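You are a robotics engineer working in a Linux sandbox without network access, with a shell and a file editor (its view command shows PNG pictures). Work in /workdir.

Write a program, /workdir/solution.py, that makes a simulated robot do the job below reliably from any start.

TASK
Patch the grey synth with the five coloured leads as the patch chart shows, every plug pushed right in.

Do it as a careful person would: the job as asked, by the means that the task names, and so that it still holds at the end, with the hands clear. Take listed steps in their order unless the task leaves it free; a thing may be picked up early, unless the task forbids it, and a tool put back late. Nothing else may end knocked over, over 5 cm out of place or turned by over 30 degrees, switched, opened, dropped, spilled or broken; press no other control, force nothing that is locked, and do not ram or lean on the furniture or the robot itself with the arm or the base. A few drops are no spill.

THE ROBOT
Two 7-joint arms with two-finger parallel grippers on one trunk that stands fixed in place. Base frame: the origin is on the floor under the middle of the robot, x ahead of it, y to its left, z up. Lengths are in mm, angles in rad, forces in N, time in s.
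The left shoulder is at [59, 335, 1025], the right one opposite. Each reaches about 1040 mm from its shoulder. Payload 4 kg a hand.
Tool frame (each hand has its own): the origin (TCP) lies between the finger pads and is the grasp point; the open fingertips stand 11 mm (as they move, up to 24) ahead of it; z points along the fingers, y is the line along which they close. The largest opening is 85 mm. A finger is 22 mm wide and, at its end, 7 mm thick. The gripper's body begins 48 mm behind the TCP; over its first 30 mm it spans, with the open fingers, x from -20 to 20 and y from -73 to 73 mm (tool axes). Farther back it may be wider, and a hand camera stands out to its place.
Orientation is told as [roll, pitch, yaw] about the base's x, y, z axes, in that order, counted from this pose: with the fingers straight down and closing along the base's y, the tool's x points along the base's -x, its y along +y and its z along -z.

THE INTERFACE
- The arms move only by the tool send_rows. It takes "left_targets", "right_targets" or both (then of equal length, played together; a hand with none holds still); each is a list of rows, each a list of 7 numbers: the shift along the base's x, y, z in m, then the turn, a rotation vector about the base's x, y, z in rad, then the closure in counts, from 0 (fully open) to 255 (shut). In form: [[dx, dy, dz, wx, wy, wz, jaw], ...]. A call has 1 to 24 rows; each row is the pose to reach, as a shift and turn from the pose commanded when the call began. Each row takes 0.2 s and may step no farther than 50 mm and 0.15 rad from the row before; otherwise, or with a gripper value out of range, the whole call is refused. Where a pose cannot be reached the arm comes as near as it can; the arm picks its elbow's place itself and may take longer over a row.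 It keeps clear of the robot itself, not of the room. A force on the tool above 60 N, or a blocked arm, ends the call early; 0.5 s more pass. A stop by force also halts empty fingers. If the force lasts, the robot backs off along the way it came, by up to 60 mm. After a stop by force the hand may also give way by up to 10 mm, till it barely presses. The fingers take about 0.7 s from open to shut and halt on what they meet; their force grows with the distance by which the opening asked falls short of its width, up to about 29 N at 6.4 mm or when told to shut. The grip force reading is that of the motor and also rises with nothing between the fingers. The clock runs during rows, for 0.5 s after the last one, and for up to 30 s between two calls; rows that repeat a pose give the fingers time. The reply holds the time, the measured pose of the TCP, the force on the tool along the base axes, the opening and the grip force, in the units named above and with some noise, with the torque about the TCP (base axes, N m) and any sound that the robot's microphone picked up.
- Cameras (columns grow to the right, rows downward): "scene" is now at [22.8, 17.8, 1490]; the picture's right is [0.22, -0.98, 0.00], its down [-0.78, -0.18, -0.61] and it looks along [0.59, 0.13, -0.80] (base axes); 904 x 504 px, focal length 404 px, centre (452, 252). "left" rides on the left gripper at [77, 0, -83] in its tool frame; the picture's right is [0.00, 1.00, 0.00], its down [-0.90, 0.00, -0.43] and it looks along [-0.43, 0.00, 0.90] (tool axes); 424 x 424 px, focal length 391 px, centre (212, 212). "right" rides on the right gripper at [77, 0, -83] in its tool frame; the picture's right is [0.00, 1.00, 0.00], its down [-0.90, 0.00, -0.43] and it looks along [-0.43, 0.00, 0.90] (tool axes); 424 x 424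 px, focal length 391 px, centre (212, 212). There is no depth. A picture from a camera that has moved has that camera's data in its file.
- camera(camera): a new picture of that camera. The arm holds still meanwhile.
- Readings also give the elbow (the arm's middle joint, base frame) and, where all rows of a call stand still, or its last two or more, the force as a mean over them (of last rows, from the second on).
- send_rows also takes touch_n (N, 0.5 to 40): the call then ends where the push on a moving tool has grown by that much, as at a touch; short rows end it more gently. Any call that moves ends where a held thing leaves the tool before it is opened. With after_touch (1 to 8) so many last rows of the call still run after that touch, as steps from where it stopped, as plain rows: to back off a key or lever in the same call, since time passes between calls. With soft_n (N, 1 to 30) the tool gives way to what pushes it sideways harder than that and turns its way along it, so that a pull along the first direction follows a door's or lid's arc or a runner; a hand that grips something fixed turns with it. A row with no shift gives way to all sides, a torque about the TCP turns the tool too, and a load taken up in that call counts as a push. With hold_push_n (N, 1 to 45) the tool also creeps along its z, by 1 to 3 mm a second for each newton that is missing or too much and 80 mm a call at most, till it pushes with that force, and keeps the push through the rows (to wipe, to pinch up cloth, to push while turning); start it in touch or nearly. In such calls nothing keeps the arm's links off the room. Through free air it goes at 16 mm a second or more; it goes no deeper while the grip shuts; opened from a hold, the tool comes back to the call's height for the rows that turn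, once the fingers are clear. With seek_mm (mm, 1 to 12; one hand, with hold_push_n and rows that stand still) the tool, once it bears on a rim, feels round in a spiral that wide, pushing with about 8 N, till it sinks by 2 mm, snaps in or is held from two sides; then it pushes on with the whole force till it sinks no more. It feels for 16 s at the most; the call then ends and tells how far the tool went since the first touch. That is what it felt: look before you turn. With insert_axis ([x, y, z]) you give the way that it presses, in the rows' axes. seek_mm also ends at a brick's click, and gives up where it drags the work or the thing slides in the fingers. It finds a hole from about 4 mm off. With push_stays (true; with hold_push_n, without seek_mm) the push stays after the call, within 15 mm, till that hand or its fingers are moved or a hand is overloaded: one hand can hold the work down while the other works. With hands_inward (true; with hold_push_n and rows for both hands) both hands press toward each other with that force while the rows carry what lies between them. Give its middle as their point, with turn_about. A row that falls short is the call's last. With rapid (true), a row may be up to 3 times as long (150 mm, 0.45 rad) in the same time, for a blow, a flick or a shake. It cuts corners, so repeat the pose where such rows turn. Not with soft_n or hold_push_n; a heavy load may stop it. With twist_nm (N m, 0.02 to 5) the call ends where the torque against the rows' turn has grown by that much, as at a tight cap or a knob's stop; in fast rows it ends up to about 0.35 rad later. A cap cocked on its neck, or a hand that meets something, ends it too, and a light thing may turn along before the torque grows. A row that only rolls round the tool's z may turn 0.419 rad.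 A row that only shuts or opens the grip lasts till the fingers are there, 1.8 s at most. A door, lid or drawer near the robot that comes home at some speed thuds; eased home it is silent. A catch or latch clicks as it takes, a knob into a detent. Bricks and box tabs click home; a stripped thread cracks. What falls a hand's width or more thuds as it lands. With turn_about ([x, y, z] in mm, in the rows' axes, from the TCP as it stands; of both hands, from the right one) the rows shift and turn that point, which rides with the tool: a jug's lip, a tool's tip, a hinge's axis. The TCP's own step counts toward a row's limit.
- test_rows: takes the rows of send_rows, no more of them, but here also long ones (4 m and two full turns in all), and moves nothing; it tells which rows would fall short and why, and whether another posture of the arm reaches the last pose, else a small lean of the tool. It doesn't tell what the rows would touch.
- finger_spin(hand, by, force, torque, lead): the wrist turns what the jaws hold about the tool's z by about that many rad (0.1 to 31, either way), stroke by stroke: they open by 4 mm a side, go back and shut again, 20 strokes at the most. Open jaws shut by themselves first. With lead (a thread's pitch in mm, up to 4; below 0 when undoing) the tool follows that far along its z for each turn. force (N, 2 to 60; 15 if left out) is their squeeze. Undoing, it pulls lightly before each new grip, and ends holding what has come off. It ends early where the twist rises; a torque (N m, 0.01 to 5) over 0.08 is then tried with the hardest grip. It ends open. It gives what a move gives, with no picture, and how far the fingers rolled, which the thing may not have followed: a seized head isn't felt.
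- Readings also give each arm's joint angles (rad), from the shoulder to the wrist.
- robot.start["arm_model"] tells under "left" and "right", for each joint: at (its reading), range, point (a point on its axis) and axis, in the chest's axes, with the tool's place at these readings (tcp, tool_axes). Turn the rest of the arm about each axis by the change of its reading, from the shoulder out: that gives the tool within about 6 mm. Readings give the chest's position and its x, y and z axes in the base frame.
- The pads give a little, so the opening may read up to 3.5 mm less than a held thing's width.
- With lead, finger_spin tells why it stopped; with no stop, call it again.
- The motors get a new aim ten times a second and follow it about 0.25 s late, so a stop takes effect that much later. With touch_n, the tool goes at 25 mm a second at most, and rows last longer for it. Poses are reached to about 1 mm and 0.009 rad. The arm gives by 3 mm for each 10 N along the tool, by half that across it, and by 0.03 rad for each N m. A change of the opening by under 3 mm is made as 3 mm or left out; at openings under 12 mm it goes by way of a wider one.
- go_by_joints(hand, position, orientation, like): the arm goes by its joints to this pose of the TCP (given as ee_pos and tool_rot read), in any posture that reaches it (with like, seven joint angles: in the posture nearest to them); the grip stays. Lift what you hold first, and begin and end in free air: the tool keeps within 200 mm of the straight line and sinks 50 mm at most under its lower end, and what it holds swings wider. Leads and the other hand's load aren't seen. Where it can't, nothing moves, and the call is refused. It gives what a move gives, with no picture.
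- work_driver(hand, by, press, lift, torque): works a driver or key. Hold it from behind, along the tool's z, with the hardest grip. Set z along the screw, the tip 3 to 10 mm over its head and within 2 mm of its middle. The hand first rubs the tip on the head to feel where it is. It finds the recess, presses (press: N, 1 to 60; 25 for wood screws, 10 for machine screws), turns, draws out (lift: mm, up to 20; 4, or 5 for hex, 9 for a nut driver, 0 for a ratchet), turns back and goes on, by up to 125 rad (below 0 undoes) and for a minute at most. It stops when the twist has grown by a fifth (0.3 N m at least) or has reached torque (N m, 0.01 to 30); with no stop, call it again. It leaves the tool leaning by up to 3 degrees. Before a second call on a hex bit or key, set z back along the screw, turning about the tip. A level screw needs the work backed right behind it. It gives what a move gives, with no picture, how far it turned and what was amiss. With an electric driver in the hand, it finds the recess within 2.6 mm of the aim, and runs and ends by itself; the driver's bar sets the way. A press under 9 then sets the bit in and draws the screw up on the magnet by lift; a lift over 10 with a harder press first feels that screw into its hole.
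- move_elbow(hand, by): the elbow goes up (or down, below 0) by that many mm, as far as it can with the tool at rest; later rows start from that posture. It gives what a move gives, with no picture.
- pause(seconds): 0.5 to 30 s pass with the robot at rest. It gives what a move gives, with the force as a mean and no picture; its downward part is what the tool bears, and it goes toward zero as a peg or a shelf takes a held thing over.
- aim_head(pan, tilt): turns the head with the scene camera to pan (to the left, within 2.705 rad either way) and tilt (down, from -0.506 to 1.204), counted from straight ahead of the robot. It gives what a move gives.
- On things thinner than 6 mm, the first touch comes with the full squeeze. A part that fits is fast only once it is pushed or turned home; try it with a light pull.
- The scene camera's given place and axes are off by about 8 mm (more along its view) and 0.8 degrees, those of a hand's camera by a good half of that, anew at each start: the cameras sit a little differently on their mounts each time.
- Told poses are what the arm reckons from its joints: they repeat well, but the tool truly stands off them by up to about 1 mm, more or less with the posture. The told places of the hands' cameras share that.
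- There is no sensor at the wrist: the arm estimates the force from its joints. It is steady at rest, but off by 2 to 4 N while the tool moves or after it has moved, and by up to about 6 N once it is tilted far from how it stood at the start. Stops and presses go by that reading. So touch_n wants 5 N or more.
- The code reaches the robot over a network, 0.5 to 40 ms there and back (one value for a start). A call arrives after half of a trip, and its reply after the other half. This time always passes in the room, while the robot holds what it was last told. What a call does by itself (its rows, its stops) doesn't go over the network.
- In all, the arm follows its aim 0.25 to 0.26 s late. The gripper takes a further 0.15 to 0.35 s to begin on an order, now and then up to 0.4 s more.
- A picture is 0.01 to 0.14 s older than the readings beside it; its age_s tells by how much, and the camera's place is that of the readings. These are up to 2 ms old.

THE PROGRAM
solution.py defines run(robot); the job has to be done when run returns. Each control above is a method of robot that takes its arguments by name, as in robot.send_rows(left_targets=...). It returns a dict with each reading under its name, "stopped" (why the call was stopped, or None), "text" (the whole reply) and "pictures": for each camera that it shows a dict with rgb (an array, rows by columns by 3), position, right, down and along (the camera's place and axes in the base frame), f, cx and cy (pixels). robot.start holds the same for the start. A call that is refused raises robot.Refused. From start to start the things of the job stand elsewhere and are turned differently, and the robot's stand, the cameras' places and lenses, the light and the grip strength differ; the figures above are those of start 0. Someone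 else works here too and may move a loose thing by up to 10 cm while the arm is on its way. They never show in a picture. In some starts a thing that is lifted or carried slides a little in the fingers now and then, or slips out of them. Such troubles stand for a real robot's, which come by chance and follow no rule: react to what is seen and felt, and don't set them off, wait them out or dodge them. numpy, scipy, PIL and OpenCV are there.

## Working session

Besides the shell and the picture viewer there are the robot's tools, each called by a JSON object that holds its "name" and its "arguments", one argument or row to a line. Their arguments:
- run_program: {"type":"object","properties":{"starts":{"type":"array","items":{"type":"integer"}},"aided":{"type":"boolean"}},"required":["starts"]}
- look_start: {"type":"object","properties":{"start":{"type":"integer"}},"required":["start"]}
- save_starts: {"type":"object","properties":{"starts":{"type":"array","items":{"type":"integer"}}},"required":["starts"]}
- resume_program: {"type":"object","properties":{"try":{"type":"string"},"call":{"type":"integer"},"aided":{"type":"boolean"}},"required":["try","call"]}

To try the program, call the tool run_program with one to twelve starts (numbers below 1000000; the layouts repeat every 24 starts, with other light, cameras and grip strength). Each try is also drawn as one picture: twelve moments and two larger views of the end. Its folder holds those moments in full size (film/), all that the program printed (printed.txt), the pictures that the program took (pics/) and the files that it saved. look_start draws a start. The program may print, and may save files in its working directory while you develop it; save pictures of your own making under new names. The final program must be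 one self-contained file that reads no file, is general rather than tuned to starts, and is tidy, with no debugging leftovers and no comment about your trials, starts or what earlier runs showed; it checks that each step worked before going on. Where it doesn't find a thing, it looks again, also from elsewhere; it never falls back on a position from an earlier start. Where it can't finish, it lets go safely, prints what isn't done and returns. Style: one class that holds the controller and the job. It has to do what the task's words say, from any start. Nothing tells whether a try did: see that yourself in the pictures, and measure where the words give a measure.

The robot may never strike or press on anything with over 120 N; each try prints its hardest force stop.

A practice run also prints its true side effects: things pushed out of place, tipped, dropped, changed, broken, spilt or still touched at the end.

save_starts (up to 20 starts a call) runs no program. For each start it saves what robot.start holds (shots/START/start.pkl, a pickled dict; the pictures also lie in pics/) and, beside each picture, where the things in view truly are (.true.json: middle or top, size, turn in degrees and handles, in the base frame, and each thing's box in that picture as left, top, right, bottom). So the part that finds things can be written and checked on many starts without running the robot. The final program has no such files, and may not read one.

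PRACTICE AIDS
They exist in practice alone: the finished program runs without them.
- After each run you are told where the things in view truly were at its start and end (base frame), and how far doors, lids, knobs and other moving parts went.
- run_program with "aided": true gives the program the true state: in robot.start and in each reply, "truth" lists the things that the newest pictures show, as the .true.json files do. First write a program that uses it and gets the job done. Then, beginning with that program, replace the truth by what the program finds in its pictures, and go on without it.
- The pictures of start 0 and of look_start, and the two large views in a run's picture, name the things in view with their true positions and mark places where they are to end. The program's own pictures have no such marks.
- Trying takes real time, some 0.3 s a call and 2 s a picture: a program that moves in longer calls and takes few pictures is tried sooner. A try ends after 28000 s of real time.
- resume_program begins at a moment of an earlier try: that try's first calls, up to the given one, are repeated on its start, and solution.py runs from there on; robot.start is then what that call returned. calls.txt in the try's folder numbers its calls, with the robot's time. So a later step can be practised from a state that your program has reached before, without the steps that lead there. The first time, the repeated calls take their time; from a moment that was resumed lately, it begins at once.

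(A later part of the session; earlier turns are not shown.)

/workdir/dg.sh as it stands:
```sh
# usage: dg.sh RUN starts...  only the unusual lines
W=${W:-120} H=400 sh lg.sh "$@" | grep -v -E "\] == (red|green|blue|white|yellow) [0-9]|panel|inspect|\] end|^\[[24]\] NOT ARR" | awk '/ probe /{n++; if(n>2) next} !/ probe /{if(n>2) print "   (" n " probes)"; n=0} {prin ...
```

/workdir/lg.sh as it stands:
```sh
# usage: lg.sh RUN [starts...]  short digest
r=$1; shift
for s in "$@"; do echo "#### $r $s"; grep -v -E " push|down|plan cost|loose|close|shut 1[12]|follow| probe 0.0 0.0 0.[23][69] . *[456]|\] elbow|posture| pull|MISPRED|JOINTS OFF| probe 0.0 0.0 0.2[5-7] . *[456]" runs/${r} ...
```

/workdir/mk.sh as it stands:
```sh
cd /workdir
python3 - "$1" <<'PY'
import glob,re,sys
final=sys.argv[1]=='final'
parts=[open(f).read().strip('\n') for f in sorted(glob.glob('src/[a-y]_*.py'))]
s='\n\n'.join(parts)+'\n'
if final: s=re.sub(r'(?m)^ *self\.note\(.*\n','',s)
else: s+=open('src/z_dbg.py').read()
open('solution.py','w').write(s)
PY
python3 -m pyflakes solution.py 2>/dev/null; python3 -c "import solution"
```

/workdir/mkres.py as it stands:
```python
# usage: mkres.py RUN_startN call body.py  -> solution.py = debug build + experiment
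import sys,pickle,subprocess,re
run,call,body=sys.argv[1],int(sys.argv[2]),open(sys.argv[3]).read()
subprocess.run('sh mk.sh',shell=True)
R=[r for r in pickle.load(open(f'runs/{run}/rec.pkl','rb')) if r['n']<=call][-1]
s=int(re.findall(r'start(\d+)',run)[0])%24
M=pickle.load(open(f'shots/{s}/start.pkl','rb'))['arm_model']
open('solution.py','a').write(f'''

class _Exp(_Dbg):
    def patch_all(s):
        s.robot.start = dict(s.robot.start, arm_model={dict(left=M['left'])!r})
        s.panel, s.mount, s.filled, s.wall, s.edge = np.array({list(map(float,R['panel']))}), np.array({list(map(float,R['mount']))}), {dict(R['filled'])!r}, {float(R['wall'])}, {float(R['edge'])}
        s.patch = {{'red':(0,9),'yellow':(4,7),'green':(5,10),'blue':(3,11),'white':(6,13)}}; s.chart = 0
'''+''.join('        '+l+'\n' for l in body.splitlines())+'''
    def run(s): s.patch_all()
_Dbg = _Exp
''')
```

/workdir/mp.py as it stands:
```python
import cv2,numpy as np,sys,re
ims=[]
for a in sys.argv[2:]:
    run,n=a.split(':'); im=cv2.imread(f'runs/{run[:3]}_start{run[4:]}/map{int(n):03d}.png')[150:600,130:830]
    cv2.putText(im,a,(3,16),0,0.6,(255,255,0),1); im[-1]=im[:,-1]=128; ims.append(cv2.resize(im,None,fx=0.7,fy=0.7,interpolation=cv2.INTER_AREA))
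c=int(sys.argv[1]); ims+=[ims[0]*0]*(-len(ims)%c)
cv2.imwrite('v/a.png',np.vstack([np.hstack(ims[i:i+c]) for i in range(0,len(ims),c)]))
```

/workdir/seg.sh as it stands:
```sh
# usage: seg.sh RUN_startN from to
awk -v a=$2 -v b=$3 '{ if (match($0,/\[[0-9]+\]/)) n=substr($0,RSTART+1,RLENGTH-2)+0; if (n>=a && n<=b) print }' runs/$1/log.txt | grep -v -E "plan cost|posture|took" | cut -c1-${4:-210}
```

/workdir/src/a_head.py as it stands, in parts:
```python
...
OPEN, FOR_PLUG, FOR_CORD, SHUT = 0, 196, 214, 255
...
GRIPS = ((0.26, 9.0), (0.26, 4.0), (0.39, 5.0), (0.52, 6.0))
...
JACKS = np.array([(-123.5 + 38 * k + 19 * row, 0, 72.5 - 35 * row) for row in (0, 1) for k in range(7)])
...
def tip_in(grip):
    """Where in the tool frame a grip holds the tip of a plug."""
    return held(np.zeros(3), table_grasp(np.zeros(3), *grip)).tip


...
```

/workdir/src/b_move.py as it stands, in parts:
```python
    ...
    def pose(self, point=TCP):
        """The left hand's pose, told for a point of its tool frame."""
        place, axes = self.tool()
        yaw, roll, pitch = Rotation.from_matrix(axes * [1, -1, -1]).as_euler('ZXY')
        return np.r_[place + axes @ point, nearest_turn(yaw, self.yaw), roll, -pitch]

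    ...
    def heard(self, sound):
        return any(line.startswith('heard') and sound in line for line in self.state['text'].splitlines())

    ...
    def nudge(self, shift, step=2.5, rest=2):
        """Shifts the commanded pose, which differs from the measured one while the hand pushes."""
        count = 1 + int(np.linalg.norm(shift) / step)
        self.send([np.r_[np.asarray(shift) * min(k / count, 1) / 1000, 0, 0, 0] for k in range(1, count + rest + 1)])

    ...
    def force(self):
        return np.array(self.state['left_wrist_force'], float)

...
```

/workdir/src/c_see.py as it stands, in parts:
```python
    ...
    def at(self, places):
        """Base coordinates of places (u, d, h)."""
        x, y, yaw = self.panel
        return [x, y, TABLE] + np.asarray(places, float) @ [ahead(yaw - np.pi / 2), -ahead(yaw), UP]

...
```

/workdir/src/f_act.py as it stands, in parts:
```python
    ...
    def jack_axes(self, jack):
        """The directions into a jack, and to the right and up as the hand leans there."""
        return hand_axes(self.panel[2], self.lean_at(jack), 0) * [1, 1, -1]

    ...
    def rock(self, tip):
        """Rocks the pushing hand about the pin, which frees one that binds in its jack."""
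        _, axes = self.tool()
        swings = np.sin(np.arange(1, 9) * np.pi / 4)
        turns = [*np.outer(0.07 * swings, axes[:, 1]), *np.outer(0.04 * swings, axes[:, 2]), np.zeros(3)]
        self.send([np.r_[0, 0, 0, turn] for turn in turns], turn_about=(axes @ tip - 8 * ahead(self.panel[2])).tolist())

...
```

{"name": "run_program", "arguments": {
  "starts": [57,58,59,61,62,63,64,65,66,68,69,70]
}}

```text
start 57: the program ran to its end; ended at 770 s after 383 calls; force stops 0; side effects: none; picture: runs/025_start57/film.png
truly, at the start (base frame, mm): green patch lead middle [464.0, 278.0, 733.0]; green plug middle [545.0, 324.0, 736.0], turned -73.0 degrees; green plug middle [557.0, 284.0, 736.0], turned -73.0 degrees; red patch lead middle [458.0, 194.0, 734.0]; red plug middle [541.0, 240.0, 736.0], turned -74.0 degrees; red plug middle [551.0, 200.0, 736.0], turned -75.0 degrees; white patch lead middle [472.0, 137.0, 734.0]; white plug middle [566.0, 132.0, 736.0], turned -102.0 degrees; white plug middle [553.0, 92.0, 736.0], turned -104.0 degrees; yellow patch lead middle [475.0, 41.0, 733.0]; yellow plug middle [569.0, 42.0, 736.0], turned -102.0 degrees; yellow plug middle [560.0, 1.0, 736.0], turned -102.0 degrees; blue patch lead middle [474.0, -95.0, 733.0]; blue plug middle [567.0, -81.0, 736.0], turned -95.0 degrees; blue plug middle [563.0, -123.0, 736.0], turned -95.0 degrees; model head middle [511.0, -255.0, 740.0], turned -60.0 degrees
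truly, at the end (base frame, mm): green patch lead middle [577.0, 68.0, 783.0]; green plug middle [658.0, 29.0, 802.0], turned 80.0 degrees; green plug middle [668.0, 85.0, 767.0], turned -100.0 degrees; red patch lead middle [602.0, 190.0, 788.0]; red plug middle [675.0, 122.0, 767.0], turned -101.0 degrees; red plug middle [692.0, 216.0, 802.0], turned 80.0 degrees; white patch lead middle [564.0, -4.0, 774.0]; white plug middle [647.0, -27.0, 767.0], turned -101.0 degrees; white plug middle [651.0, -8.0, 802.0], turned 80.0 degrees; yellow patch lead middle [594.0, 142.0, 785.0]; yellow plug middle [665.0, 66.0, 802.0], turned 79.0 degrees; yellow plug middle [689.0, 197.0, 767.0], turned -100.0 degrees; blue patch lead middle [579.0, 91.0, 771.0]; blue plug middle [661.0, 48.0, 767.0], turned 79.0 degrees; blue plug middle [672.0, 104.0, 802.0], turned -101.0 degrees; model hip block middle [515.0, -360.0, 742.0], turned -78.0 degrees
filled 10 time 770.4 attempts 11

start 58: the program ran to its end; ended at 767 s after 379 calls; force stops 0; side effects: none; picture: runs/025_start58/film.png
truly, at the start (base frame, mm): green patch lead middle [577.0, 432.0, 733.0]; green plug middle [644.0, 498.0, 736.0], turned -58.0 degrees; green plug middle [666.0, 462.0, 736.0], turned -58.0 degrees; red patch lead middle [422.0, 302.0, 733.0]; red plug middle [512.0, 330.0, 736.0], turned -86.0 degrees; red plug middle [515.0, 288.0, 736.0], turned -86.0 degrees; white patch lead middle [452.0, 242.0, 733.0]; white plug middle [546.0, 247.0, 736.0], turned -99.0 degrees; white plug middle [539.0, 206.0, 736.0], turned -99.0 degrees; yellow patch lead middle [426.0, 108.0, 733.0]; yellow plug middle [512.0, 145.0, 736.0], turned -80.0 degrees; yellow plug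 middle [520.0, 104.0, 736.0], turned -80.0 degrees; blue patch lead middle [557.0, -6.0, 733.0]; blue plug middle [651.0, -13.0, 736.0], turned -108.0 degrees; blue plug middle [638.0, -53.0, 736.0], turned -108.0 degrees; model head middle [461.0, -155.0, 740.0], turned -60.0 degrees
truly, at the end (base frame, mm): green patch lead middle [584.0, 104.0, 781.0]; green plug middle [673.0, 112.0, 802.0], turned 110.0 degrees; green plug middle [654.0, 165.0, 767.0], turned -70.0 degrees; red patch lead middle [543.0, 217.0, 771.0]; red plug middle [609.0, 291.0, 802.0], turned -70.0 degrees; red plug middle [641.0, 201.0, 767.0], turned -70.0 degrees; white patch lead middle [606.0, 43.0, 764.0]; white plug middle [686.0, 76.0, 802.0], turned -71.0 degrees; white plug middle [692.0, 58.0, 767.0], turned -70.0 degrees; yellow patch lead middle [559.0, 184.0, 773.0]; yellow plug middle [660.0, 147.0, 802.0], turned -70.0 degrees; yellow plug middle [616.0, 273.0, 767.0], turned 110.0 degrees; blue patch lead middle [574.0, 133.0, 763.0]; blue plug middle [648.0, 183.0, 802.0], turned -70.0 degrees; blue plug middle [667.0, 130.0, 767.0], turned -70.0 degrees; model hip block middle [465.0, -260.0, 742.0], turned -78.0 degrees
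filled 10 time 766.8 attempts 12

start 59: the program ran to its end; ended at 775 s after 379 calls; force stops 0; side effects: none; picture: runs/025_start59/film.png
truly, at the start (base frame, mm): green patch lead middle [415.0, 434.0, 733.0]; green plug middle [508.0, 421.0, 736.0], turned -110.0 degrees; green plug middle [493.0, 382.0, 736.0], turned -110.0 degrees; red patch lead middle [567.0, 458.0, 733.0]; red plug middle [661.0, 448.0, 736.0], turned -109.0 degrees; red plug middle [647.0, 409.0, 736.0], turned -109.0 degrees; white patch lead middle [430.0, 223.0, 733.0]; white plug middle [521.0, 245.0, 736.0], turned -89.0 degrees; white plug middle [522.0, 203.0, 736.0], turned -89.0 degrees; yellow patch lead middle [405.0, 116.0, 733.0]; yellow plug middle [497.0, 139.0, 736.0], turned -89.0 degrees; yellow plug middle [498.0, 97.0, 736.0], turned -89.0 degrees; blue patch lead middle [466.0, -39.0, 733.0]; blue plug middle [544.0, 14.0, 736.0], turned -69.0 degrees; blue plug middle [559.0, -25.0, 736.0], turned -69.0 degrees; model head middle [461.0, -155.0, 740.0], turned -60.0 degrees
truly, at the end (base frame, mm): green patch lead middle [519.0, 158.0, 765.0]; green plug middle [611.0, 179.0, 767.0], turned -99.0 degrees; green plug middle [602.0, 123.0, 802.0], turned -99.0 degrees; red patch lead middle [541.0, 282.0, 788.0]; red plug middle [617.0, 217.0, 767.0], turned -99.0 degrees; red plug middle [631.0, 311.0, 802.0], turned 81.0 degrees; white patch lead middle [510.0, 86.0, 774.0]; white plug middle [594.0, 66.0, 767.0], turned -99.0 degrees; white plug middle [597.0, 85.0, 802.0], turned 81.0 degrees; yellow patch lead middle [534.0, 242.0, 780.0]; yellow plug middle [608.0, 160.0, 802.0], turned -99.0 degrees; yellow plug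 middle [628.0, 292.0, 767.0], turned 81.0 degrees; blue patch lead middle [525.0, 187.0, 783.0]; blue plug middle [605.0, 142.0, 767.0], turned -99.0 degrees; blue plug middle [614.0, 198.0, 802.0], turned 81.0 degrees; model hip block middle [465.0, -260.0, 742.0], turned -78.0 degrees
filled 10 time 775.2 attempts 11

start 61: the program ran to its end; ended at 922 s after 457 calls; force stops 0; side effects: none; picture: runs/025_start61/film.png
truly, at the start (base frame, mm): green patch lead middle [591.0, 367.0, 733.0]; green plug middle [676.0, 406.0, 736.0], turned -78.0 degrees; green plug middle [685.0, 365.0, 736.0], turned -78.0 degrees; red patch lead middle [525.0, 209.0, 733.0]; red plug middle [601.0, 263.0, 736.0], turned -68.0 degrees; red plug middle [617.0, 224.0, 736.0], turned -68.0 degrees; white patch lead middle [484.0, 88.0, 734.0]; white plug middle [553.0, 151.0, 736.0], turned -58.0 degrees; white plug middle [573.0, 115.0, 736.0], turned -63.0 degrees; yellow patch lead middle [538.0, 50.0, 733.0]; yellow plug middle [632.0, 55.0, 736.0], turned -100.0 degrees; yellow plug middle [625.0, 13.0, 736.0], turned -100.0 degrees; blue patch lead middle [612.0, -125.0, 733.0]; blue plug middle [705.0, -136.0, 736.0], turned -110.0 degrees; blue plug middle [691.0, -175.0, 736.0], turned -110.0 degrees; black piano key middle [528.0, -696.0, 744.0], turned -93.0 degrees
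truly, at the end (base frame, mm): green patch lead middle [606.0, 105.0, 761.0]; green plug middle [696.0, 123.0, 767.0], turned -101.0 degrees; green plug middle [686.0, 67.0, 802.0], turned -101.0 degrees; red patch lead middle [631.0, 228.0, 789.0]; red plug middle [703.0, 160.0, 767.0], turned -101.0 degrees; red plug middle [721.0, 254.0, 802.0], turned 79.0 degrees; white patch lead middle [592.0, 40.0, 766.0]; white plug middle [679.0, 30.0, 802.0], turned -101.0 degrees; white plug middle [675.0, 11.0, 767.0], turned -101.0 degrees; yellow patch lead middle [623.0, 181.0, 765.0]; yellow plug middle [717.0, 235.0, 767.0], turned -100.0 degrees; yellow plug middle [693.0, 104.0, 802.0], turned -101.0 degrees; blue patch lead middle [611.0, 132.0, 761.0]; blue plug middle [700.0, 142.0, 802.0], turned -101.0 degrees; blue plug middle [689.0, 86.0, 767.0], turned -101.0 degrees; model hip block middle [515.0, -360.0, 742.0], turned -78.0 degrees
filled 10 time 921.8 attempts 15

start 62: the program ran to its end; ended at 779 s after 387 calls; force stops 0; side effects: none; picture: runs/025_start62/film.png
truly, at the start (base frame, mm): green patch lead middle [573.0, 322.0, 733.0]; green plug middle [665.0, 340.0, 736.0], turned -92.0 degrees; green plug middle [663.0, 298.0, 736.0], turned -92.0 degrees; red patch lead middle [474.0, 236.0, 733.0]; red plug middle [568.0, 235.0, 736.0], turned -104.0 degrees; red plug middle [558.0, 194.0, 736.0], turned -104.0 degrees; white patch lead middle [470.0, 102.0, 733.0]; white plug middle [561.0, 125.0, 736.0], turned -89.0 degrees; white plug middle [562.0, 83.0, 736.0], turned -89.0 degrees; yellow patch lead middle [524.0, 32.0, 733.0]; yellow plug middle [618.0, 39.0, 736.0], turned -99.0 degrees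; yellow plug middle [612.0, -2.0, 736.0], turned -99.0 degrees; blue patch lead middle [448.0, -52.0, 733.0]; blue plug middle [536.0, -17.0, 736.0], turned -82.0 degrees; blue plug middle [542.0, -59.0, 736.0], turned -82.0 degrees; model head middle [511.0, -256.0, 740.0], turned -60.0 degrees
truly, at the end (base frame, mm): green patch lead middle [564.0, 76.0, 764.0]; green plug middle [650.0, 107.0, 767.0], turned -90.0 degrees; green plug middle [651.0, 50.0, 802.0], turned -90.0 degrees; red patch lead middle [566.0, 197.0, 788.0]; red plug middle [650.0, 145.0, 767.0], turned -90.0 degrees; red plug middle [650.0, 240.0, 802.0], turned 90.0 degrees; white patch lead middle [565.0, 7.0, 765.0]; white plug middle [651.0, 12.0, 802.0], turned -90.0 degrees; white plug middle [651.0, -7.0, 767.0], turned -90.0 degrees; yellow patch lead middle [566.0, 150.0, 784.0]; yellow plug middle [650.0, 88.0, 802.0], turned 90.0 degrees; yellow plug middle [650.0, 221.0, 767.0], turned -90.0 degrees; blue patch lead middle [562.0, 98.0, 769.0]; blue plug middle [651.0, 69.0, 767.0], turned 90.0 degrees; blue plug middle [650.0, 126.0, 802.0], turned -90.0 degrees; model hip block middle [515.0, -360.0, 742.0], turned -78.0 degrees
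filled 10 time 779.3 attempts 11

start 63: the program ran to its end; ended at 827 s after 409 calls; force stops 0; side effects: none; picture: runs/025_start63/film.png
truly, at the start (base frame, mm): green patch lead middle [435.0, 286.0, 733.0]; green plug middle [520.0, 324.0, 736.0], turned -79.0 degrees; green plug middle [529.0, 283.0, 736.0], turned -79.0 degrees; red patch lead middle [545.0, 263.0, 735.0]; red plug middle [638.0, 260.0, 736.0], turned -105.0 degrees; red plug middle [627.0, 219.0, 736.0], turned -105.0 degrees; white patch lead middle [533.0, 182.0, 733.0]; white plug middle [621.0, 151.0, 736.0], turned -122.0 degrees; white plug middle [599.0, 115.0, 736.0], turned -122.0 degrees; yellow patch lead middle [492.0, 60.0, 733.0]; yellow plug middle [585.0, 42.0, 736.0], turned -114.0 degrees; yellow plug middle [568.0, 4.0, 736.0], turned -114.0 degrees; blue patch lead middle [620.0, -36.0, 733.0]; blue plug middle [714.0, -49.0, 736.0], turned -115.0 degrees; blue plug middle [696.0, -87.0, 736.0], turned -115.0 degrees; model head middle [511.0, -256.0, 740.0], turned -60.0 degrees
truly, at the end (base frame, mm): green patch lead middle [604.0, 106.0, 762.0]; green plug middle [687.0, 142.0, 767.0], turned -85.0 degrees; green plug middle [692.0, 85.0, 802.0], turned -85.0 degrees; red patch lead middle [598.0, 227.0, 788.0]; red plug middle [684.0, 179.0, 767.0], turned -85.0 degrees; red plug middle [676.0, 274.0, 802.0], turned 95.0 degrees; white patch lead middle [609.0, 37.0, 765.0]; white plug middle [695.0, 47.0, 802.0], turned -85.0 degrees; white plug middle [697.0, 28.0, 767.0], turned -85.0 degrees; yellow patch lead middle [600.0, 177.0, 783.0]; yellow plug middle [689.0, 123.0, 802.0], turned 95.0 degrees; yellow plug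 middle [678.0, 255.0, 767.0], turned -85.0 degrees; blue patch lead middle [601.0, 127.0, 767.0]; blue plug middle [690.0, 104.0, 767.0], turned 95.0 degrees; blue plug middle [686.0, 161.0, 802.0], turned -85.0 degrees; model hip block middle [515.0, -360.0, 742.0], turned -78.0 degrees
filled 10 time 826.6 attempts 12

start 64: the program ran to its end; ended at 919 s after 453 calls; force stops 0; side effects: none; picture: runs/025_start64/film.png
truly, at the start (base frame, mm): green patch lead middle [573.0, 386.0, 733.0]; green plug middle [666.0, 375.0, 736.0], turned -109.0 degrees; green plug middle [652.0, 335.0, 736.0], turned -109.0 degrees; red patch lead middle [462.0, 271.0, 733.0]; red plug middle [553.0, 245.0, 736.0], turned -119.0 degrees; red plug middle [532.0, 209.0, 736.0], turned -119.0 degrees; white patch lead middle [438.0, 120.0, 733.0]; white plug middle [530.0, 136.0, 736.0], turned -93.0 degrees; white plug middle [529.0, 94.0, 736.0], turned -93.0 degrees; yellow patch lead middle [561.0, -124.0, 733.0]; yellow plug middle [627.0, -57.0, 736.0], turned -58.0 degrees; yellow plug middle [650.0, -93.0, 736.0], turned -58.0 degrees; blue patch lead middle [467.0, -146.0, 733.0]; blue plug middle [531.0, -78.0, 736.0], turned -56.0 degrees; blue plug middle [554.0, -113.0, 736.0], turned -57.0 degrees; model head middle [461.0, -255.0, 740.0], turned -60.0 degrees
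truly, at the end (base frame, mm): green patch lead middle [513.0, 98.0, 762.0]; green plug middle [598.0, 134.0, 767.0], turned -89.0 degrees; green plug middle [599.0, 77.0, 802.0], turned -88.0 degrees; red patch lead middle [513.0, 213.0, 774.0]; red plug middle [597.0, 172.0, 767.0], turned -89.0 degrees; red plug middle [594.0, 266.0, 802.0], turned -87.0 degrees; white patch lead middle [515.0, 24.0, 773.0]; white plug middle [601.0, 20.0, 767.0], turned -89.0 degrees; white plug middle [600.0, 39.0, 802.0], turned 91.0 degrees; yellow patch lead middle [512.0, 185.0, 793.0]; yellow plug middle [594.0, 247.0, 767.0], turned -88.0 degrees; yellow plug middle [598.0, 115.0, 802.0], turned -89.0 degrees; blue patch lead middle [513.0, 120.0, 770.0]; blue plug middle [599.0, 96.0, 767.0], turned -89.0 degrees; blue plug middle [597.0, 152.0, 802.0], turned -88.0 degrees; model hip block middle [465.0, -360.0, 742.0], turned -78.0 degrees
filled 10 time 918.8 attempts 13

start 65: the program ran to its end; ended at 749 s after 375 calls; force stops 0; side effects: none; picture: runs/025_start65/film.png
truly, at the start (base frame, mm): green patch lead middle [504.0, 467.0, 733.0]; green plug middle [597.0, 471.0, 736.0], turned -100.0 degrees; green plug middle [590.0, 429.0, 736.0], turned -100.0 degrees; red patch lead middle [486.0, 385.0, 733.0]; red plug middle [574.0, 352.0, 736.0], turned -124.0 degrees; red plug middle [550.0, 317.0, 736.0], turned -124.0 degrees; white patch lead middle [469.0, 188.0, 733.0]; white plug middle [544.0, 246.0, 736.0], turned -66.0 degrees; white plug middle [560.0, 207.0, 736.0], turned -66.0 degrees; yellow patch lead middle [520.0, 173.0, 733.0]; yellow plug middle [613.0, 159.0, 736.0], turned -111.0 degrees; yellow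 plug middle [597.0, 121.0, 736.0], turned -112.0 degrees; blue patch lead middle [533.0, 14.0, 733.0]; blue plug middle [613.0, 64.0, 736.0], turned -72.0 degrees; blue plug middle [626.0, 24.0, 736.0], turned -71.0 degrees; model head middle [511.0, -156.0, 740.0], turned -60.0 degrees
truly, at the end (base frame, mm): green patch lead middle [608.0, 176.0, 783.0]; green plug middle [690.0, 142.0, 802.0], turned 82.0 degrees; green plug middle [698.0, 198.0, 767.0], turned -97.0 degrees; red patch lead middle [624.0, 295.0, 766.0]; red plug middle [715.0, 330.0, 802.0], turned -98.0 degrees; red plug middle [703.0, 236.0, 767.0], turned -98.0 degrees; white patch lead middle [599.0, 102.0, 774.0]; white plug middle [683.0, 85.0, 767.0], turned -98.0 degrees; white plug middle [685.0, 104.0, 802.0], turned 82.0 degrees; yellow patch lead middle [622.0, 255.0, 765.0]; yellow plug middle [713.0, 311.0, 767.0], turned -97.0 degrees; yellow plug middle [695.0, 179.0, 802.0], turned -98.0 degrees; blue patch lead middle [613.0, 208.0, 760.0]; blue plug middle [700.0, 217.0, 802.0], turned -98.0 degrees; blue plug middle [693.0, 160.0, 767.0], turned -97.0 degrees; model hip block middle [515.0, -260.0, 742.0], turned -78.0 degrees
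filled 10 time 748.5 attempts 10

start 66: the program ran to its end; ended at 1099 s after 600 calls; force stops 0; side effects: none; picture: runs/025_start66/film.png
truly, at the start (base frame, mm): green patch lead middle [612.0, 479.0, 733.0]; green plug middle [706.0, 477.0, 736.0], turned -104.0 degrees; green plug middle [696.0, 436.0, 736.0], turned -104.0 degrees; red patch lead middle [464.0, 318.0, 733.0]; red plug middle [557.0, 327.0, 736.0], turned -98.0 degrees; red plug middle [552.0, 285.0, 736.0], turned -98.0 degrees; white patch lead middle [456.0, 226.0, 733.0]; white plug middle [548.0, 246.0, 736.0], turned -90.0 degrees; white plug middle [548.0, 204.0, 736.0], turned -90.0 degrees; yellow patch lead middle [457.0, 108.0, 733.0]; yellow plug middle [547.0, 137.0, 736.0], turned -85.0 degrees; yellow plug middle [550.0, 95.0, 736.0], turned -85.0 degrees; blue patch lead middle [534.0, -31.0, 733.0]; blue plug middle [626.0, -13.0, 736.0], turned -92.0 degrees; blue plug middle [624.0, -55.0, 736.0], turned -92.0 degrees; model head middle [511.0, -155.0, 740.0], turned -60.0 degrees
truly, at the end (base frame, mm): green patch lead middle [591.0, 105.0, 783.0]; green plug middle [680.0, 100.0, 802.0], turned 102.0 degrees; green plug middle [669.0, 156.0, 767.0], turned -78.0 degrees; red patch lead middle [565.0, 218.0, 777.0]; red plug middle [641.0, 286.0, 802.0], turned -78.0 degrees; red plug middle [661.0, 193.0, 767.0], turned -78.0 degrees; white patch lead middle [604.0, 41.0, 763.0]; white plug middle [687.0, 63.0, 802.0], turned -78.0 degrees; white plug middle [692.0, 44.0, 767.0], turned -78.0 degrees; yellow patch lead middle [578.0, 179.0, 774.0]; yellow plug middle [672.0, 137.0, 802.0], turned 102.0 degrees; yellow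 plug middle [645.0, 267.0, 767.0], turned -78.0 degrees; blue patch lead middle [585.0, 135.0, 762.0]; blue plug middle [665.0, 174.0, 802.0], turned -78.0 degrees; blue plug middle [676.0, 119.0, 767.0], turned -78.0 degrees; model hip block middle [515.0, -260.0, 742.0], turned -78.0 degrees
filled 10 time 1098.7 attempts 12

start 68: the program ran to its end; ended at 878 s after 458 calls; force stops 0; side effects: none; picture: runs/025_start68/film.png
truly, at the start (base frame, mm): green patch lead middle [514.0, 380.0, 733.0]; green plug middle [607.0, 371.0, 736.0], turned -108.0 degrees; green plug middle [594.0, 331.0, 736.0], turned -108.0 degrees; red patch lead middle [558.0, 203.0, 734.0]; red plug middle [639.0, 252.0, 736.0], turned -72.0 degrees; red plug middle [651.0, 211.0, 736.0], turned -70.0 degrees; white patch lead middle [569.0, 195.0, 735.0]; white plug middle [658.0, 161.0, 736.0], turned -121.0 degrees; white plug middle [629.0, 126.0, 736.0], turned -127.0 degrees; yellow patch lead middle [468.0, -17.0, 733.0]; yellow plug middle [527.0, 57.0, 736.0], turned -52.0 degrees; yellow plug middle [553.0, 24.0, 736.0], turned -52.0 degrees; blue patch lead middle [566.0, -61.0, 733.0]; blue plug middle [648.0, -15.0, 736.0], turned -74.0 degrees; blue plug middle [660.0, -55.0, 736.0], turned -74.0 degrees; model head middle [511.0, -255.0, 740.0], turned -60.0 degrees
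truly, at the end (base frame, mm): green patch lead middle [623.0, 137.0, 761.0]; green plug middle [700.0, 89.0, 802.0], turned -88.0 degrees; green plug middle [698.0, 146.0, 767.0], turned 92.0 degrees; red patch lead middle [613.0, 233.0, 765.0]; red plug middle [697.0, 184.0, 767.0], turned 92.0 degrees; red plug middle [694.0, 279.0, 802.0], turned 92.0 degrees; white patch lead middle [624.0, 74.0, 779.0]; white plug middle [702.0, 32.0, 767.0], turned -88.0 degrees; white plug middle [701.0, 51.0, 802.0], turned -89.0 degrees; yellow patch lead middle [618.0, 199.0, 761.0]; yellow plug middle [695.0, 260.0, 767.0], turned -88.0 degrees; yellow plug middle [699.0, 127.0, 802.0], turned -88.0 degrees; blue patch lead middle [621.0, 158.0, 781.0]; blue plug middle [700.0, 108.0, 767.0], turned -89.0 degrees; blue plug middle [698.0, 165.0, 802.0], turned 92.0 degrees; model hip block middle [515.0, -360.0, 742.0], turned -78.0 degrees
filled 10 time 877.8 attempts 15

start 69: the program ran to its end; ended at 774 s after 380 calls; force stops 0; side effects: none; picture: runs/025_start69/film.png
truly, at the start (base frame, mm): green patch lead middle [472.0, 360.0, 733.0]; green plug middle [565.0, 360.0, 736.0], turned -103.0 degrees; green plug middle [556.0, 319.0, 736.0], turned -103.0 degrees; red patch lead middle [466.0, 253.0, 733.0]; red plug middle [557.0, 278.0, 736.0], turned -88.0 degrees; red plug middle [558.0, 236.0, 736.0], turned -88.0 degrees; white patch lead middle [494.0, 136.0, 733.0]; white plug middle [578.0, 177.0, 736.0], turned -76.0 degrees; white plug middle [588.0, 136.0, 736.0], turned -76.0 degrees; yellow patch lead middle [510.0, 70.0, 734.0]; yellow plug middle [603.0, 100.0, 736.0], turned -84.0 degrees; yellow plug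 middle [601.0, 54.0, 736.0], turned -84.0 degrees; blue patch lead middle [507.0, 25.0, 734.0]; blue plug middle [600.0, 11.0, 736.0], turned -109.0 degrees; blue plug middle [587.0, -24.0, 736.0], turned -111.0 degrees; model head middle [511.0, -206.0, 740.0], turned -60.0 degrees
truly, at the end (base frame, mm): green patch lead middle [594.0, 203.0, 769.0]; green plug middle [668.0, 147.0, 802.0], turned -110.0 degrees; green plug middle [687.0, 201.0, 767.0], turned 70.0 degrees; red patch lead middle [645.0, 315.0, 773.0]; red plug middle [733.0, 326.0, 802.0], turned -110.0 degrees; white patch lead middle [572.0, 137.0, 764.0]; white plug middle [655.0, 112.0, 802.0], turned -110.0 degrees; white plug middle [648.0, 94.0, 767.0], turned -110.0 degrees; yellow patch lead middle [624.0, 271.0, 767.0]; yellow plug middle [726.0, 308.0, 767.0], turned -110.0 degrees; yellow plug middle [681.0, 183.0, 802.0], turned -110.0 degrees; blue patch lead middle [604.0, 225.0, 763.0]; blue plug middle [694.0, 219.0, 802.0], turned -110.0 degrees; blue plug middle [674.0, 165.0, 767.0], turned -110.0 degrees; model hip block middle [515.0, -310.0, 742.0], turned -78.0 degrees; model head middle [511.0, -206.0, 740.0], turned -60.0 degrees
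filled 10 time 774.4 attempts 11

start 70: the program ran to its end; ended at 771 s after 378 calls; force stops 0; side effects: none; picture: runs/025_start70/film.png
truly, at the start (base frame, mm): green patch lead middle [582.0, 416.0, 733.0]; green plug middle [675.0, 402.0, 736.0], turned -111.0 degrees; green plug middle [660.0, 363.0, 736.0], turned -111.0 degrees; red patch lead middle [590.0, 292.0, 733.0]; red plug middle [679.0, 322.0, 736.0], turned -84.0 degrees; red plug middle [684.0, 281.0, 736.0], turned -84.0 degrees; white patch lead middle [560.0, 132.0, 733.0]; white plug middle [648.0, 163.0, 736.0], turned -83.0 degrees; white plug middle [653.0, 122.0, 736.0], turned -83.0 degrees; yellow patch lead middle [485.0, 82.0, 733.0]; yellow plug middle [575.0, 55.0, 736.0], turned -120.0 degrees; yellow plug middle [554.0, 19.0, 736.0], turned -120.0 degrees; blue patch lead middle [459.0, -16.0, 733.0]; blue plug middle [547.0, -50.0, 736.0], turned -124.0 degrees; blue plug middle [524.0, -84.0, 736.0], turned -124.0 degrees; lamp arm middle [609.0, -237.0, 759.0], turned -100.0 degrees
truly, at the end (base frame, mm): green patch lead middle [608.0, 35.0, 763.0]; green plug middle [695.0, 69.0, 767.0], turned -91.0 degrees; green plug middle [695.0, 12.0, 802.0], turned -90.0 degrees; red patch lead middle [612.0, 160.0, 790.0]; red plug middle [695.0, 107.0, 767.0], turned -90.0 degrees; red plug middle [696.0, 202.0, 802.0], turned 90.0 degrees; white patch lead middle [608.0, -29.0, 763.0]; white plug middle [694.0, -26.0, 802.0], turned -91.0 degrees; white plug middle [694.0, -45.0, 767.0], turned -90.0 degrees; yellow patch lead middle [612.0, 111.0, 766.0]; yellow plug middle [696.0, 183.0, 767.0], turned -90.0 degrees; yellow plug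 middle [695.0, 50.0, 802.0], turned -90.0 degrees; blue patch lead middle [609.0, 63.0, 763.0]; blue plug middle [695.0, 88.0, 802.0], turned -90.0 degrees; blue plug middle [695.0, 31.0, 767.0], turned -90.0 degrees; model hip block middle [515.0, -360.0, 742.0], turned -78.0 degrees
filled 10 time 771.3 attempts 11
```

```bash
cd /workdir; W=130 sh dg.sh 025 57 58 59 61 62 63 64 65 66 68 69 70 | grep -v -E "pinch at" | awk '/ tow /{print substr($0,1,14); next} {print}' | head -110 | paste -sd'|' | sed 's/|####/\n####/g'
```

```text
#### 025 57|[289] == white lay|[300] tow 2.7 
#### 025 58|[201] probe 0.0 0.0 0.26 [3.92 0.04 0.29] [-5.5 -0.6 2. ] roll 0.0|[214] == yellow lay|[224] tow 2.8 |[362] probe 0.0 0.0 0.26 [ 3.87 -0.42 -0.88] [-3.3 -2.2 -0.4] roll 0.0
#### 025 59|[223] == yellow lay|[231] tow 2.7 
#### 025 61|[291] == white lay|[301] tow 3.1 |[338] == white lay|[349] tow 3.1 |[363] == white lay|[374] tow 3.6 
#### 025 62|[216] probe 0.0 0.0 0.26 [ 3.87 1.26 -0.78] [-4.2 -0.3 -0.8] roll 0.0|[295] == white lay|[303] tow 2.3 
#### 025 63|[229] == white lay|[239] tow 2.8 |[251] == red lay|[261] tow 2.8 |[296] probe 0.0 0.0 0.26 [ 3.93 0.67 -0.64] [-3.3 -1.8 0.5] roll 0.0
#### 025 64|[146] probe 0.0 0.0 0.25 [1.75 0.48 0.62] [-10. 1.2 4. ] roll 0.0|[150] probe 0.0 2.0 0.25 [4.48 0.3 1.56] [-6. -0.4 -1.4] roll 0.0| [312] stopped in row 5 (left hand): TOUCH|[312] NOT ARRIVED [ 509.16 195.5 1090. 0. 0. 0.5 ] [549.21 196.02 871.49 -0.41 -0.01 0.31] [ 0.45 0.4 0.31 1.99 -0.42 0.5 0.58] [2|[312] stalled [ 2.8 -1.1 -4.2] 11.9| [335] stopped in row 5 (left hand): TOUCH|[335] NOT ARRIVED [ 509.1 197.58 1090. 0. 0. 0.5 ] [549.53 197.96 877.9 -0.33 -0. 0.32] [ 0.55 0.39 0.41 2. -0.43 0.5 0.5 ] [201.9|[335] stalled [ 3.8 -1.7 -6.3] 11.5|[347] == red lay|[358] tow 2.9 
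#### 025 65|[82] probe 0.0 0.0 0.26 [1.71 1.05 0.19] [-9.7 3. 5.6] roll 0.0|[87] probe 0.0 2.0 0.26 [4.56 1.2 1.16] [-2.9 -3. -1.9] roll 0.0|[94] NOT ARRIVED [666.75 164.37 920. -0.13 0. 0.25] [667.9 166.1 924.5 -0.13 0. 0.26] [ 0.14 0.7 -0.26 1.31 0.27 0.91 -0.33] [326.|[232] probe 0.0 0.0 0.4 [ 5.33 0.68 -0.65] [-4.5 -1.1 0.6] roll 0.0
#### 025 66|[247] probe 0.0 0.0 0.16 [ 2.1 -0.69 -1.04] [-6.4 -0.4 -0.1] roll 0.0|[252] probe 0.0 2.0 0.16 [ 2.57 -0.67 -0.84] [-6.7 -0.1 -1.3] roll 0.0|   (30 probes)|[444] == yellow lay|[452] tow 2.9 
#### 025 68|[289] == red lay|[299] == red lay|[309] == red lay|[317] == red lay|[327] == red lay|[337] == red lay|[344] == red lay|[353] == red lay|[364] tow 2.4 | [367] stopped in row 11 (left hand): TOUCH|[367] NOT ARRIVED [583.12 231.3 774.34 -0.1 0. 0.26] [590.5 212.3 776.4 -0.11 -0. 0.27] [ 0.29 0.74 0.09 1.8 -0.08 0.34 -0.06] [33|[367] stalled [ 2.5 -1.9 0.4] 2.4|[399] probe 0.0 0.0 0.26 [ 2.85 0.52 -0.73] [-9.7 3.6 4.9] roll -0.52
#### 025 69|[207] probe 0.0 0.0 0.26 [ 3.94 -0.49 -0.68] [-4.4 -0.2 -0.4] roll 0.0|[286] == red lay|[297] tow 2.9 
#### 025 70|[221] == yellow lay|[229] tow 2.7 |[354] probe 0.0 0.0 0.26 [1.89 0.59 0.72] [-7.9 1.4 2.9] roll 0.0|[359] probe 0.0 2.0 0.26 [4.95 0.82 2.1 ] [-4.8 0.9 -0.5] roll 0.0
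```

```bash
cd /workdir && sh seg.sh 025_start66 222 445 120 | awk '/ probe /{n++; if(n>7&&n<28) next} {print}' | head -50; python3 mp.py 3 $(for s in 68:289 68:353 64:347 61:291 61:338 61:363; do echo 025_$s; done)
```

```text
[222]  push 12 [ 6.51 -0.9   0.42] [-11.3  -0.6   2.2] 
[226]    follow 2 0.05 [-0.2  -0.18 -0.06]
[234]  probe 0.0 0.0 0.39 [ 4.06 -1.15 -0.28] [-7.1  0.1  1.5] roll 0.0
[235]  push 12 [ 6.55 -1.3  -0.28] [-11.    0.5   2.5] 
[239]    follow 2 0.06 [ 0.24  0.19 -0.01]
[247]  probe 0.0 0.0 0.16 [ 2.1  -0.69 -1.04] [-6.4 -0.4 -0.1] roll 0.0
[252]  probe 0.0 2.0 0.16 [ 2.57 -0.67 -0.84] [-6.7 -0.1 -1.3] roll 0.0
[257]  probe 0.0 -2.0 0.16 [ 2.83 -0.82 -0.84] [-8.   0.7  2.9] roll 0.0
[258]  push 12 [ 4.03 -0.9  -0.93] [-13.5   1.    3.8] 
[262]    follow 2 0.06 [ 0.34 -0.31 -0.01]
[270]  probe 0.0 0.0 0.52 [ 1.54 -1.14 -0.11] [-9.2  1.3  3.6] roll 0.0
[275]  probe 0.0 2.0 0.52 [ 2.1  -1.11 -0.27] [-7.   0.1 -0.6] roll 0.0
[280]  probe 0.0 -2.0 0.52 [ 0.24 -0.78 -0.99] [-13.4   0.7   5.4] roll 0.0
[373]  probe 1.8 -5.0 0.52 [-0.12  2.31 -5.61] [-11.1  -0.4   2.1] roll 0.0
[377]  probe 0.0 -6.0 0.52 [ 0.33 -0.59 -5.91] [-12.2   0.2   2.5] roll 0.0
[382]  probe -3.6 4.0 0.52 [-0.08 -4.7   4.23] [-13.3   0.4   4.2] roll 0.0
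[387]  probe 3.6 4.0 0.52 [0.03 1.95 4.43] [-13.6   1.    3.9] roll 0.0
[405]    follow 12 0.16 [0.28 0.01 0.33]
[405] inspect b3:-0.7 b11:-0.7 g10:-0.8 g5:-1.3 w13:-3.4
[406]    MISPREDICTED [ 0.47  0.67 -0.52  1.31  0.85  1.01 -1.23] [ 0.32  0.76 -0.87  1.31  1.1   1.16 -1.35]
[412] loose R(-179, 87, -19) R(-139, 100, -19) Y(5, 132, -7) Y(48, 138, -9) W(-54, 182, 97)
[412] == white 6 (-54, 182, 97) room 41 landing None
[414] close [((-54, 181, 97), 1.0, 40)] 1
[419] down [ 0.06  0.17 -0.34 -0.    0.   -0.  ] [-1.   0.6  0.3]
[421] shut 12.0
[425]    follow 2 0.04 [-0.28 -0.05 -0.04]
[431]  probe 0.0 0.0 0.26 [ 4.35 -1.1   1.19] [-6.4  0.   1.8] roll 0.0
[432]  push 12 [ 7.08 -0.84  0.79] [-9.6  0.4  1.7] 
[433]  push 19 [10.38 -0.21 -0.25] [-16.5  -0.4   2. ] 
[434]  push 19 [15.67 -0.22 -0.91] [-5.1 -1.3 -1.5] SNAP
[444] loose R(-179, 87, -19) R(-139, 100, -19) Y(5, 134, -7)
[444] == yellow lay
```

View /workdir/v/a.png

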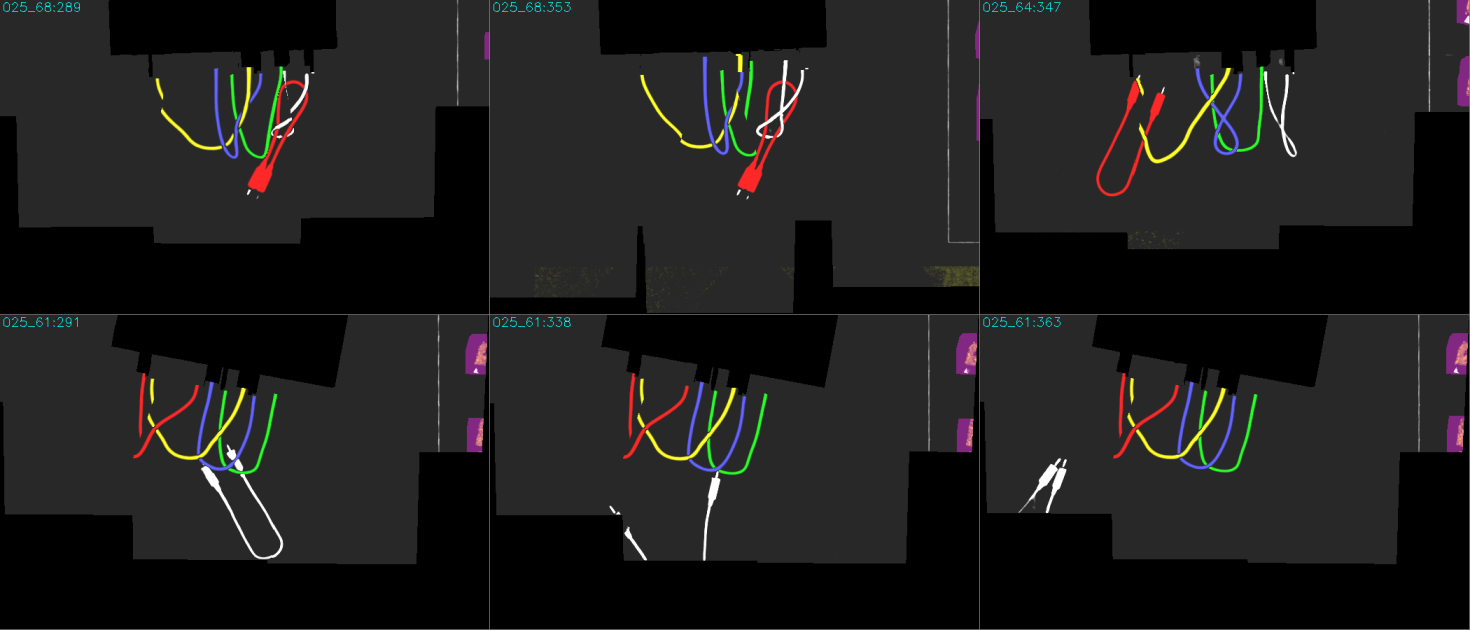

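```bash
cd /workdir && sh seg.sh 025_start66 204 222 150; grep "loose" runs/025_start68/log.txt | sed -n '9,11p' | cut -c1-150; sh seg.sh 025_start68 353 400 150; sed -n '218,224p' runs/025_start66/calls.txt | cut -c1-160
```

```text
[204] loose R(-179, 86, -20) R(-139, 100, -19) Y(6, 133, -6) Y(48, 138, -8) W(-55, 184, 97)
[204] == white 6 (-55, 184, 97) room 43 landing None
[206] close [((-55, 183, 97), 1.0, 41)] 1
[209] down [-0.07 -0.5   0.06 -0.01  0.    0.  ] [-1.  -0.3  0.2]
[211] shut 12.0
[215]    follow 2 0.08 [ 0.11  0.32 -0.05]
[221]  probe 0.0 0.0 0.26 [ 6.21 -1.    0.5 ] [-3.  -1.4  0.6] roll 0.0
[222]  push 12 [ 6.51 -0.9   0.42] [-11.3  -0.6   2.2] 
[289] loose R(51, 194, 154) R(39, 188, 150)
[299] loose R(51, 193, 155) R(39, 188, 151)
[309] loose R(51, 193, 153) R(64, 168, -24)
[353] loose R(51, 194, 155) R(39, 188, 151)
[353] == red lay
[356] pinch at (75, 75, -8) (75, 87, -8) 0.26
[361] down [-0.07  0.17  0.56  0.    0.   -0.  ] [-0.3 -0.6 -0.2]
[364] tow 2.4 [75. 87.] [75. 87.] [78. 78.] [-78. 126.]
   [367] stopped in row 11 (left hand): the force on the tool changed by as much as was asked; the commanded pose now l []
[367]    NOT ARRIVED [583.12 231.3  774.34  -0.1    0.     0.26] [590.5  212.3  776.4   -0.11  -0.     0.27] [ 0.29  0.74  0.09  1.8  -0.08  0.34 -0.0
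[367]    stalled [ 2.5 -1.9  0.4] 2.4
[376] loose R(-18, 137, 127) R(98, 182, -141)
[376] == red 9 (98, 182, -141) room 63 landing [-223.  105.  360.]
[379] close [((-18, 137, 127), 0.86, 4), ((98, 182, -139), 0.99, 71)] 1
[382] down [ 0.13  0.04 -0.04 -0.   -0.   -0.  ] [-1.9  0.7  1.5]
[384] shut 11.6
[393]    follow 4 0.03 [ 0.05  0.08 -0.04]
[399]  probe 0.0 0.0 0.26 [ 2.85  0.52 -0.73] [-9.7  3.6  4.9] roll -0.52
[400]  push 12 [ 2.94  0.55 -0.73] [-19.2   5.2   8.4] 
218 444.9 s send_rows
219 445.9 s send_rows
220 446.8 s send_rows
221 448.8 s send_rows
222 450.3 s send_rows
223 451.6 s send_rows
224 453.8 s send_rows
```

```bash
cd /workdir && cat > body.py <<'EOF'
s.jaw = SHUT; s.yaw = s.pose()[3]; jack = 6
tip = tip_in(GRIPS[0]); forward, _, up = s.jack_axes(jack).T; way = forward + 0.08 * up
unloaded = s.force() - np.array([-3, -1.4, 0.6]); pushed = 7
rep = lambda w: print(w, ((s.pose(tip)[:3] - s.at(JACKS[jack])) @ s.jack_axes(jack)).round(2), (s.force() - unloaded).round(1), 'SNAP' * s.heard('snap'))
rep('start')
for target in (12, 12, 15, 15, 19, 19, 22):
    if target > pushed: s.nudge((target - pushed) * way)
    else: s.rock(tip)
    pushed = target; rep(target)
    if s.heard('snap'): break
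EOF
python3 mkres.py 025_start66 221 body.py
```

```text
(no output)
```

{"name": "resume_program", "arguments": {
  "try": "025_start66",
  "call": 221
}}

```text
start 66: the program crashed; ended at 457 s after 4 calls; force stops 0; side effects: patch white lead a is still touched; picture: runs/026_start66/film.png
truly, at the start (base frame, mm): green patch lead middle [612.0, 479.0, 733.0]; green plug middle [706.0, 477.0, 736.0], turned -104.0 degrees; green plug middle [696.0, 436.0, 736.0], turned -104.0 degrees; red patch lead middle [464.0, 318.0, 733.0]; red plug middle [557.0, 327.0, 736.0], turned -98.0 degrees; red plug middle [552.0, 285.0, 736.0], turned -98.0 degrees; white patch lead middle [456.0, 226.0, 733.0]; white plug middle [548.0, 246.0, 736.0], turned -90.0 degrees; white plug middle [548.0, 204.0, 736.0], turned -90.0 degrees; yellow patch lead middle [457.0, 108.0, 733.0]; yellow plug middle [547.0, 137.0, 736.0], turned -85.0 degrees; yellow plug middle [550.0, 95.0, 736.0], turned -85.0 degrees; blue patch lead middle [534.0, -31.0, 733.0]; blue plug middle [626.0, -13.0, 736.0], turned -92.0 degrees; blue plug middle [624.0, -55.0, 736.0], turned -92.0 degrees; model head middle [511.0, -155.0, 740.0], turned -60.0 degrees
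truly, at the end (base frame, mm): green patch lead middle [588.0, 107.0, 785.0]; green plug middle [677.0, 101.0, 802.0], turned 101.0 degrees; green plug middle [666.0, 156.0, 767.0], turned -79.0 degrees; red patch lead middle [464.0, 318.0, 733.0]; red plug middle [557.0, 327.0, 736.0], turned -98.0 degrees; red plug middle [552.0, 285.0, 736.0], turned -98.0 degrees; white patch lead middle [600.0, 42.0, 765.0]; white plug middle [685.0, 63.0, 802.0], turned -78.0 degrees; white plug middle [689.0, 45.0, 767.0], turned -79.0 degrees; yellow patch lead middle [457.0, 108.0, 733.0]; yellow plug middle [547.0, 137.0, 736.0], turned -85.0 degrees; yellow plug middle [550.0, 95.0, 736.0], turned -85.0 degrees; blue patch lead middle [581.0, 136.0, 765.0]; blue plug middle [663.0, 175.0, 802.0], turned -79.0 degrees; blue plug middle [674.0, 119.0, 767.0], turned -79.0 degrees; patch synth middle [725.0, 178.0, 780.0], turned -79.0 degrees
start [ 5.96 -1.27  0.53] [-3.  -1.4  0.6] 
12 [ 6.02 -1.33  0.45] [-11.3  -0.3   2.3] 
12 [ 8.12 -1.24 -0.62] [-6.3 -0.5 -0.1] 
15 [ 8.51 -1.21 -0.59] [-10.6  -0.5   0.6] 
15 [12.32 -1.14 -0.51] [-5.3  1.1 -0.4] SNAP
Traceback (most recent call last):
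  File "solution.py", line 1314, in run
    p.note('end', p.state['time_s'], 'real', round(_tm.time() - r.t0), 'elbow', round(p.elbow), len(p.filled)); print('filled', len(p.filled), 'time', p.state['time_s'], 'attempts', len(p.attempts))
                                                                                      ^^^^^^^
AttributeError: '_Exp' object has no attribute 'elbow'
```

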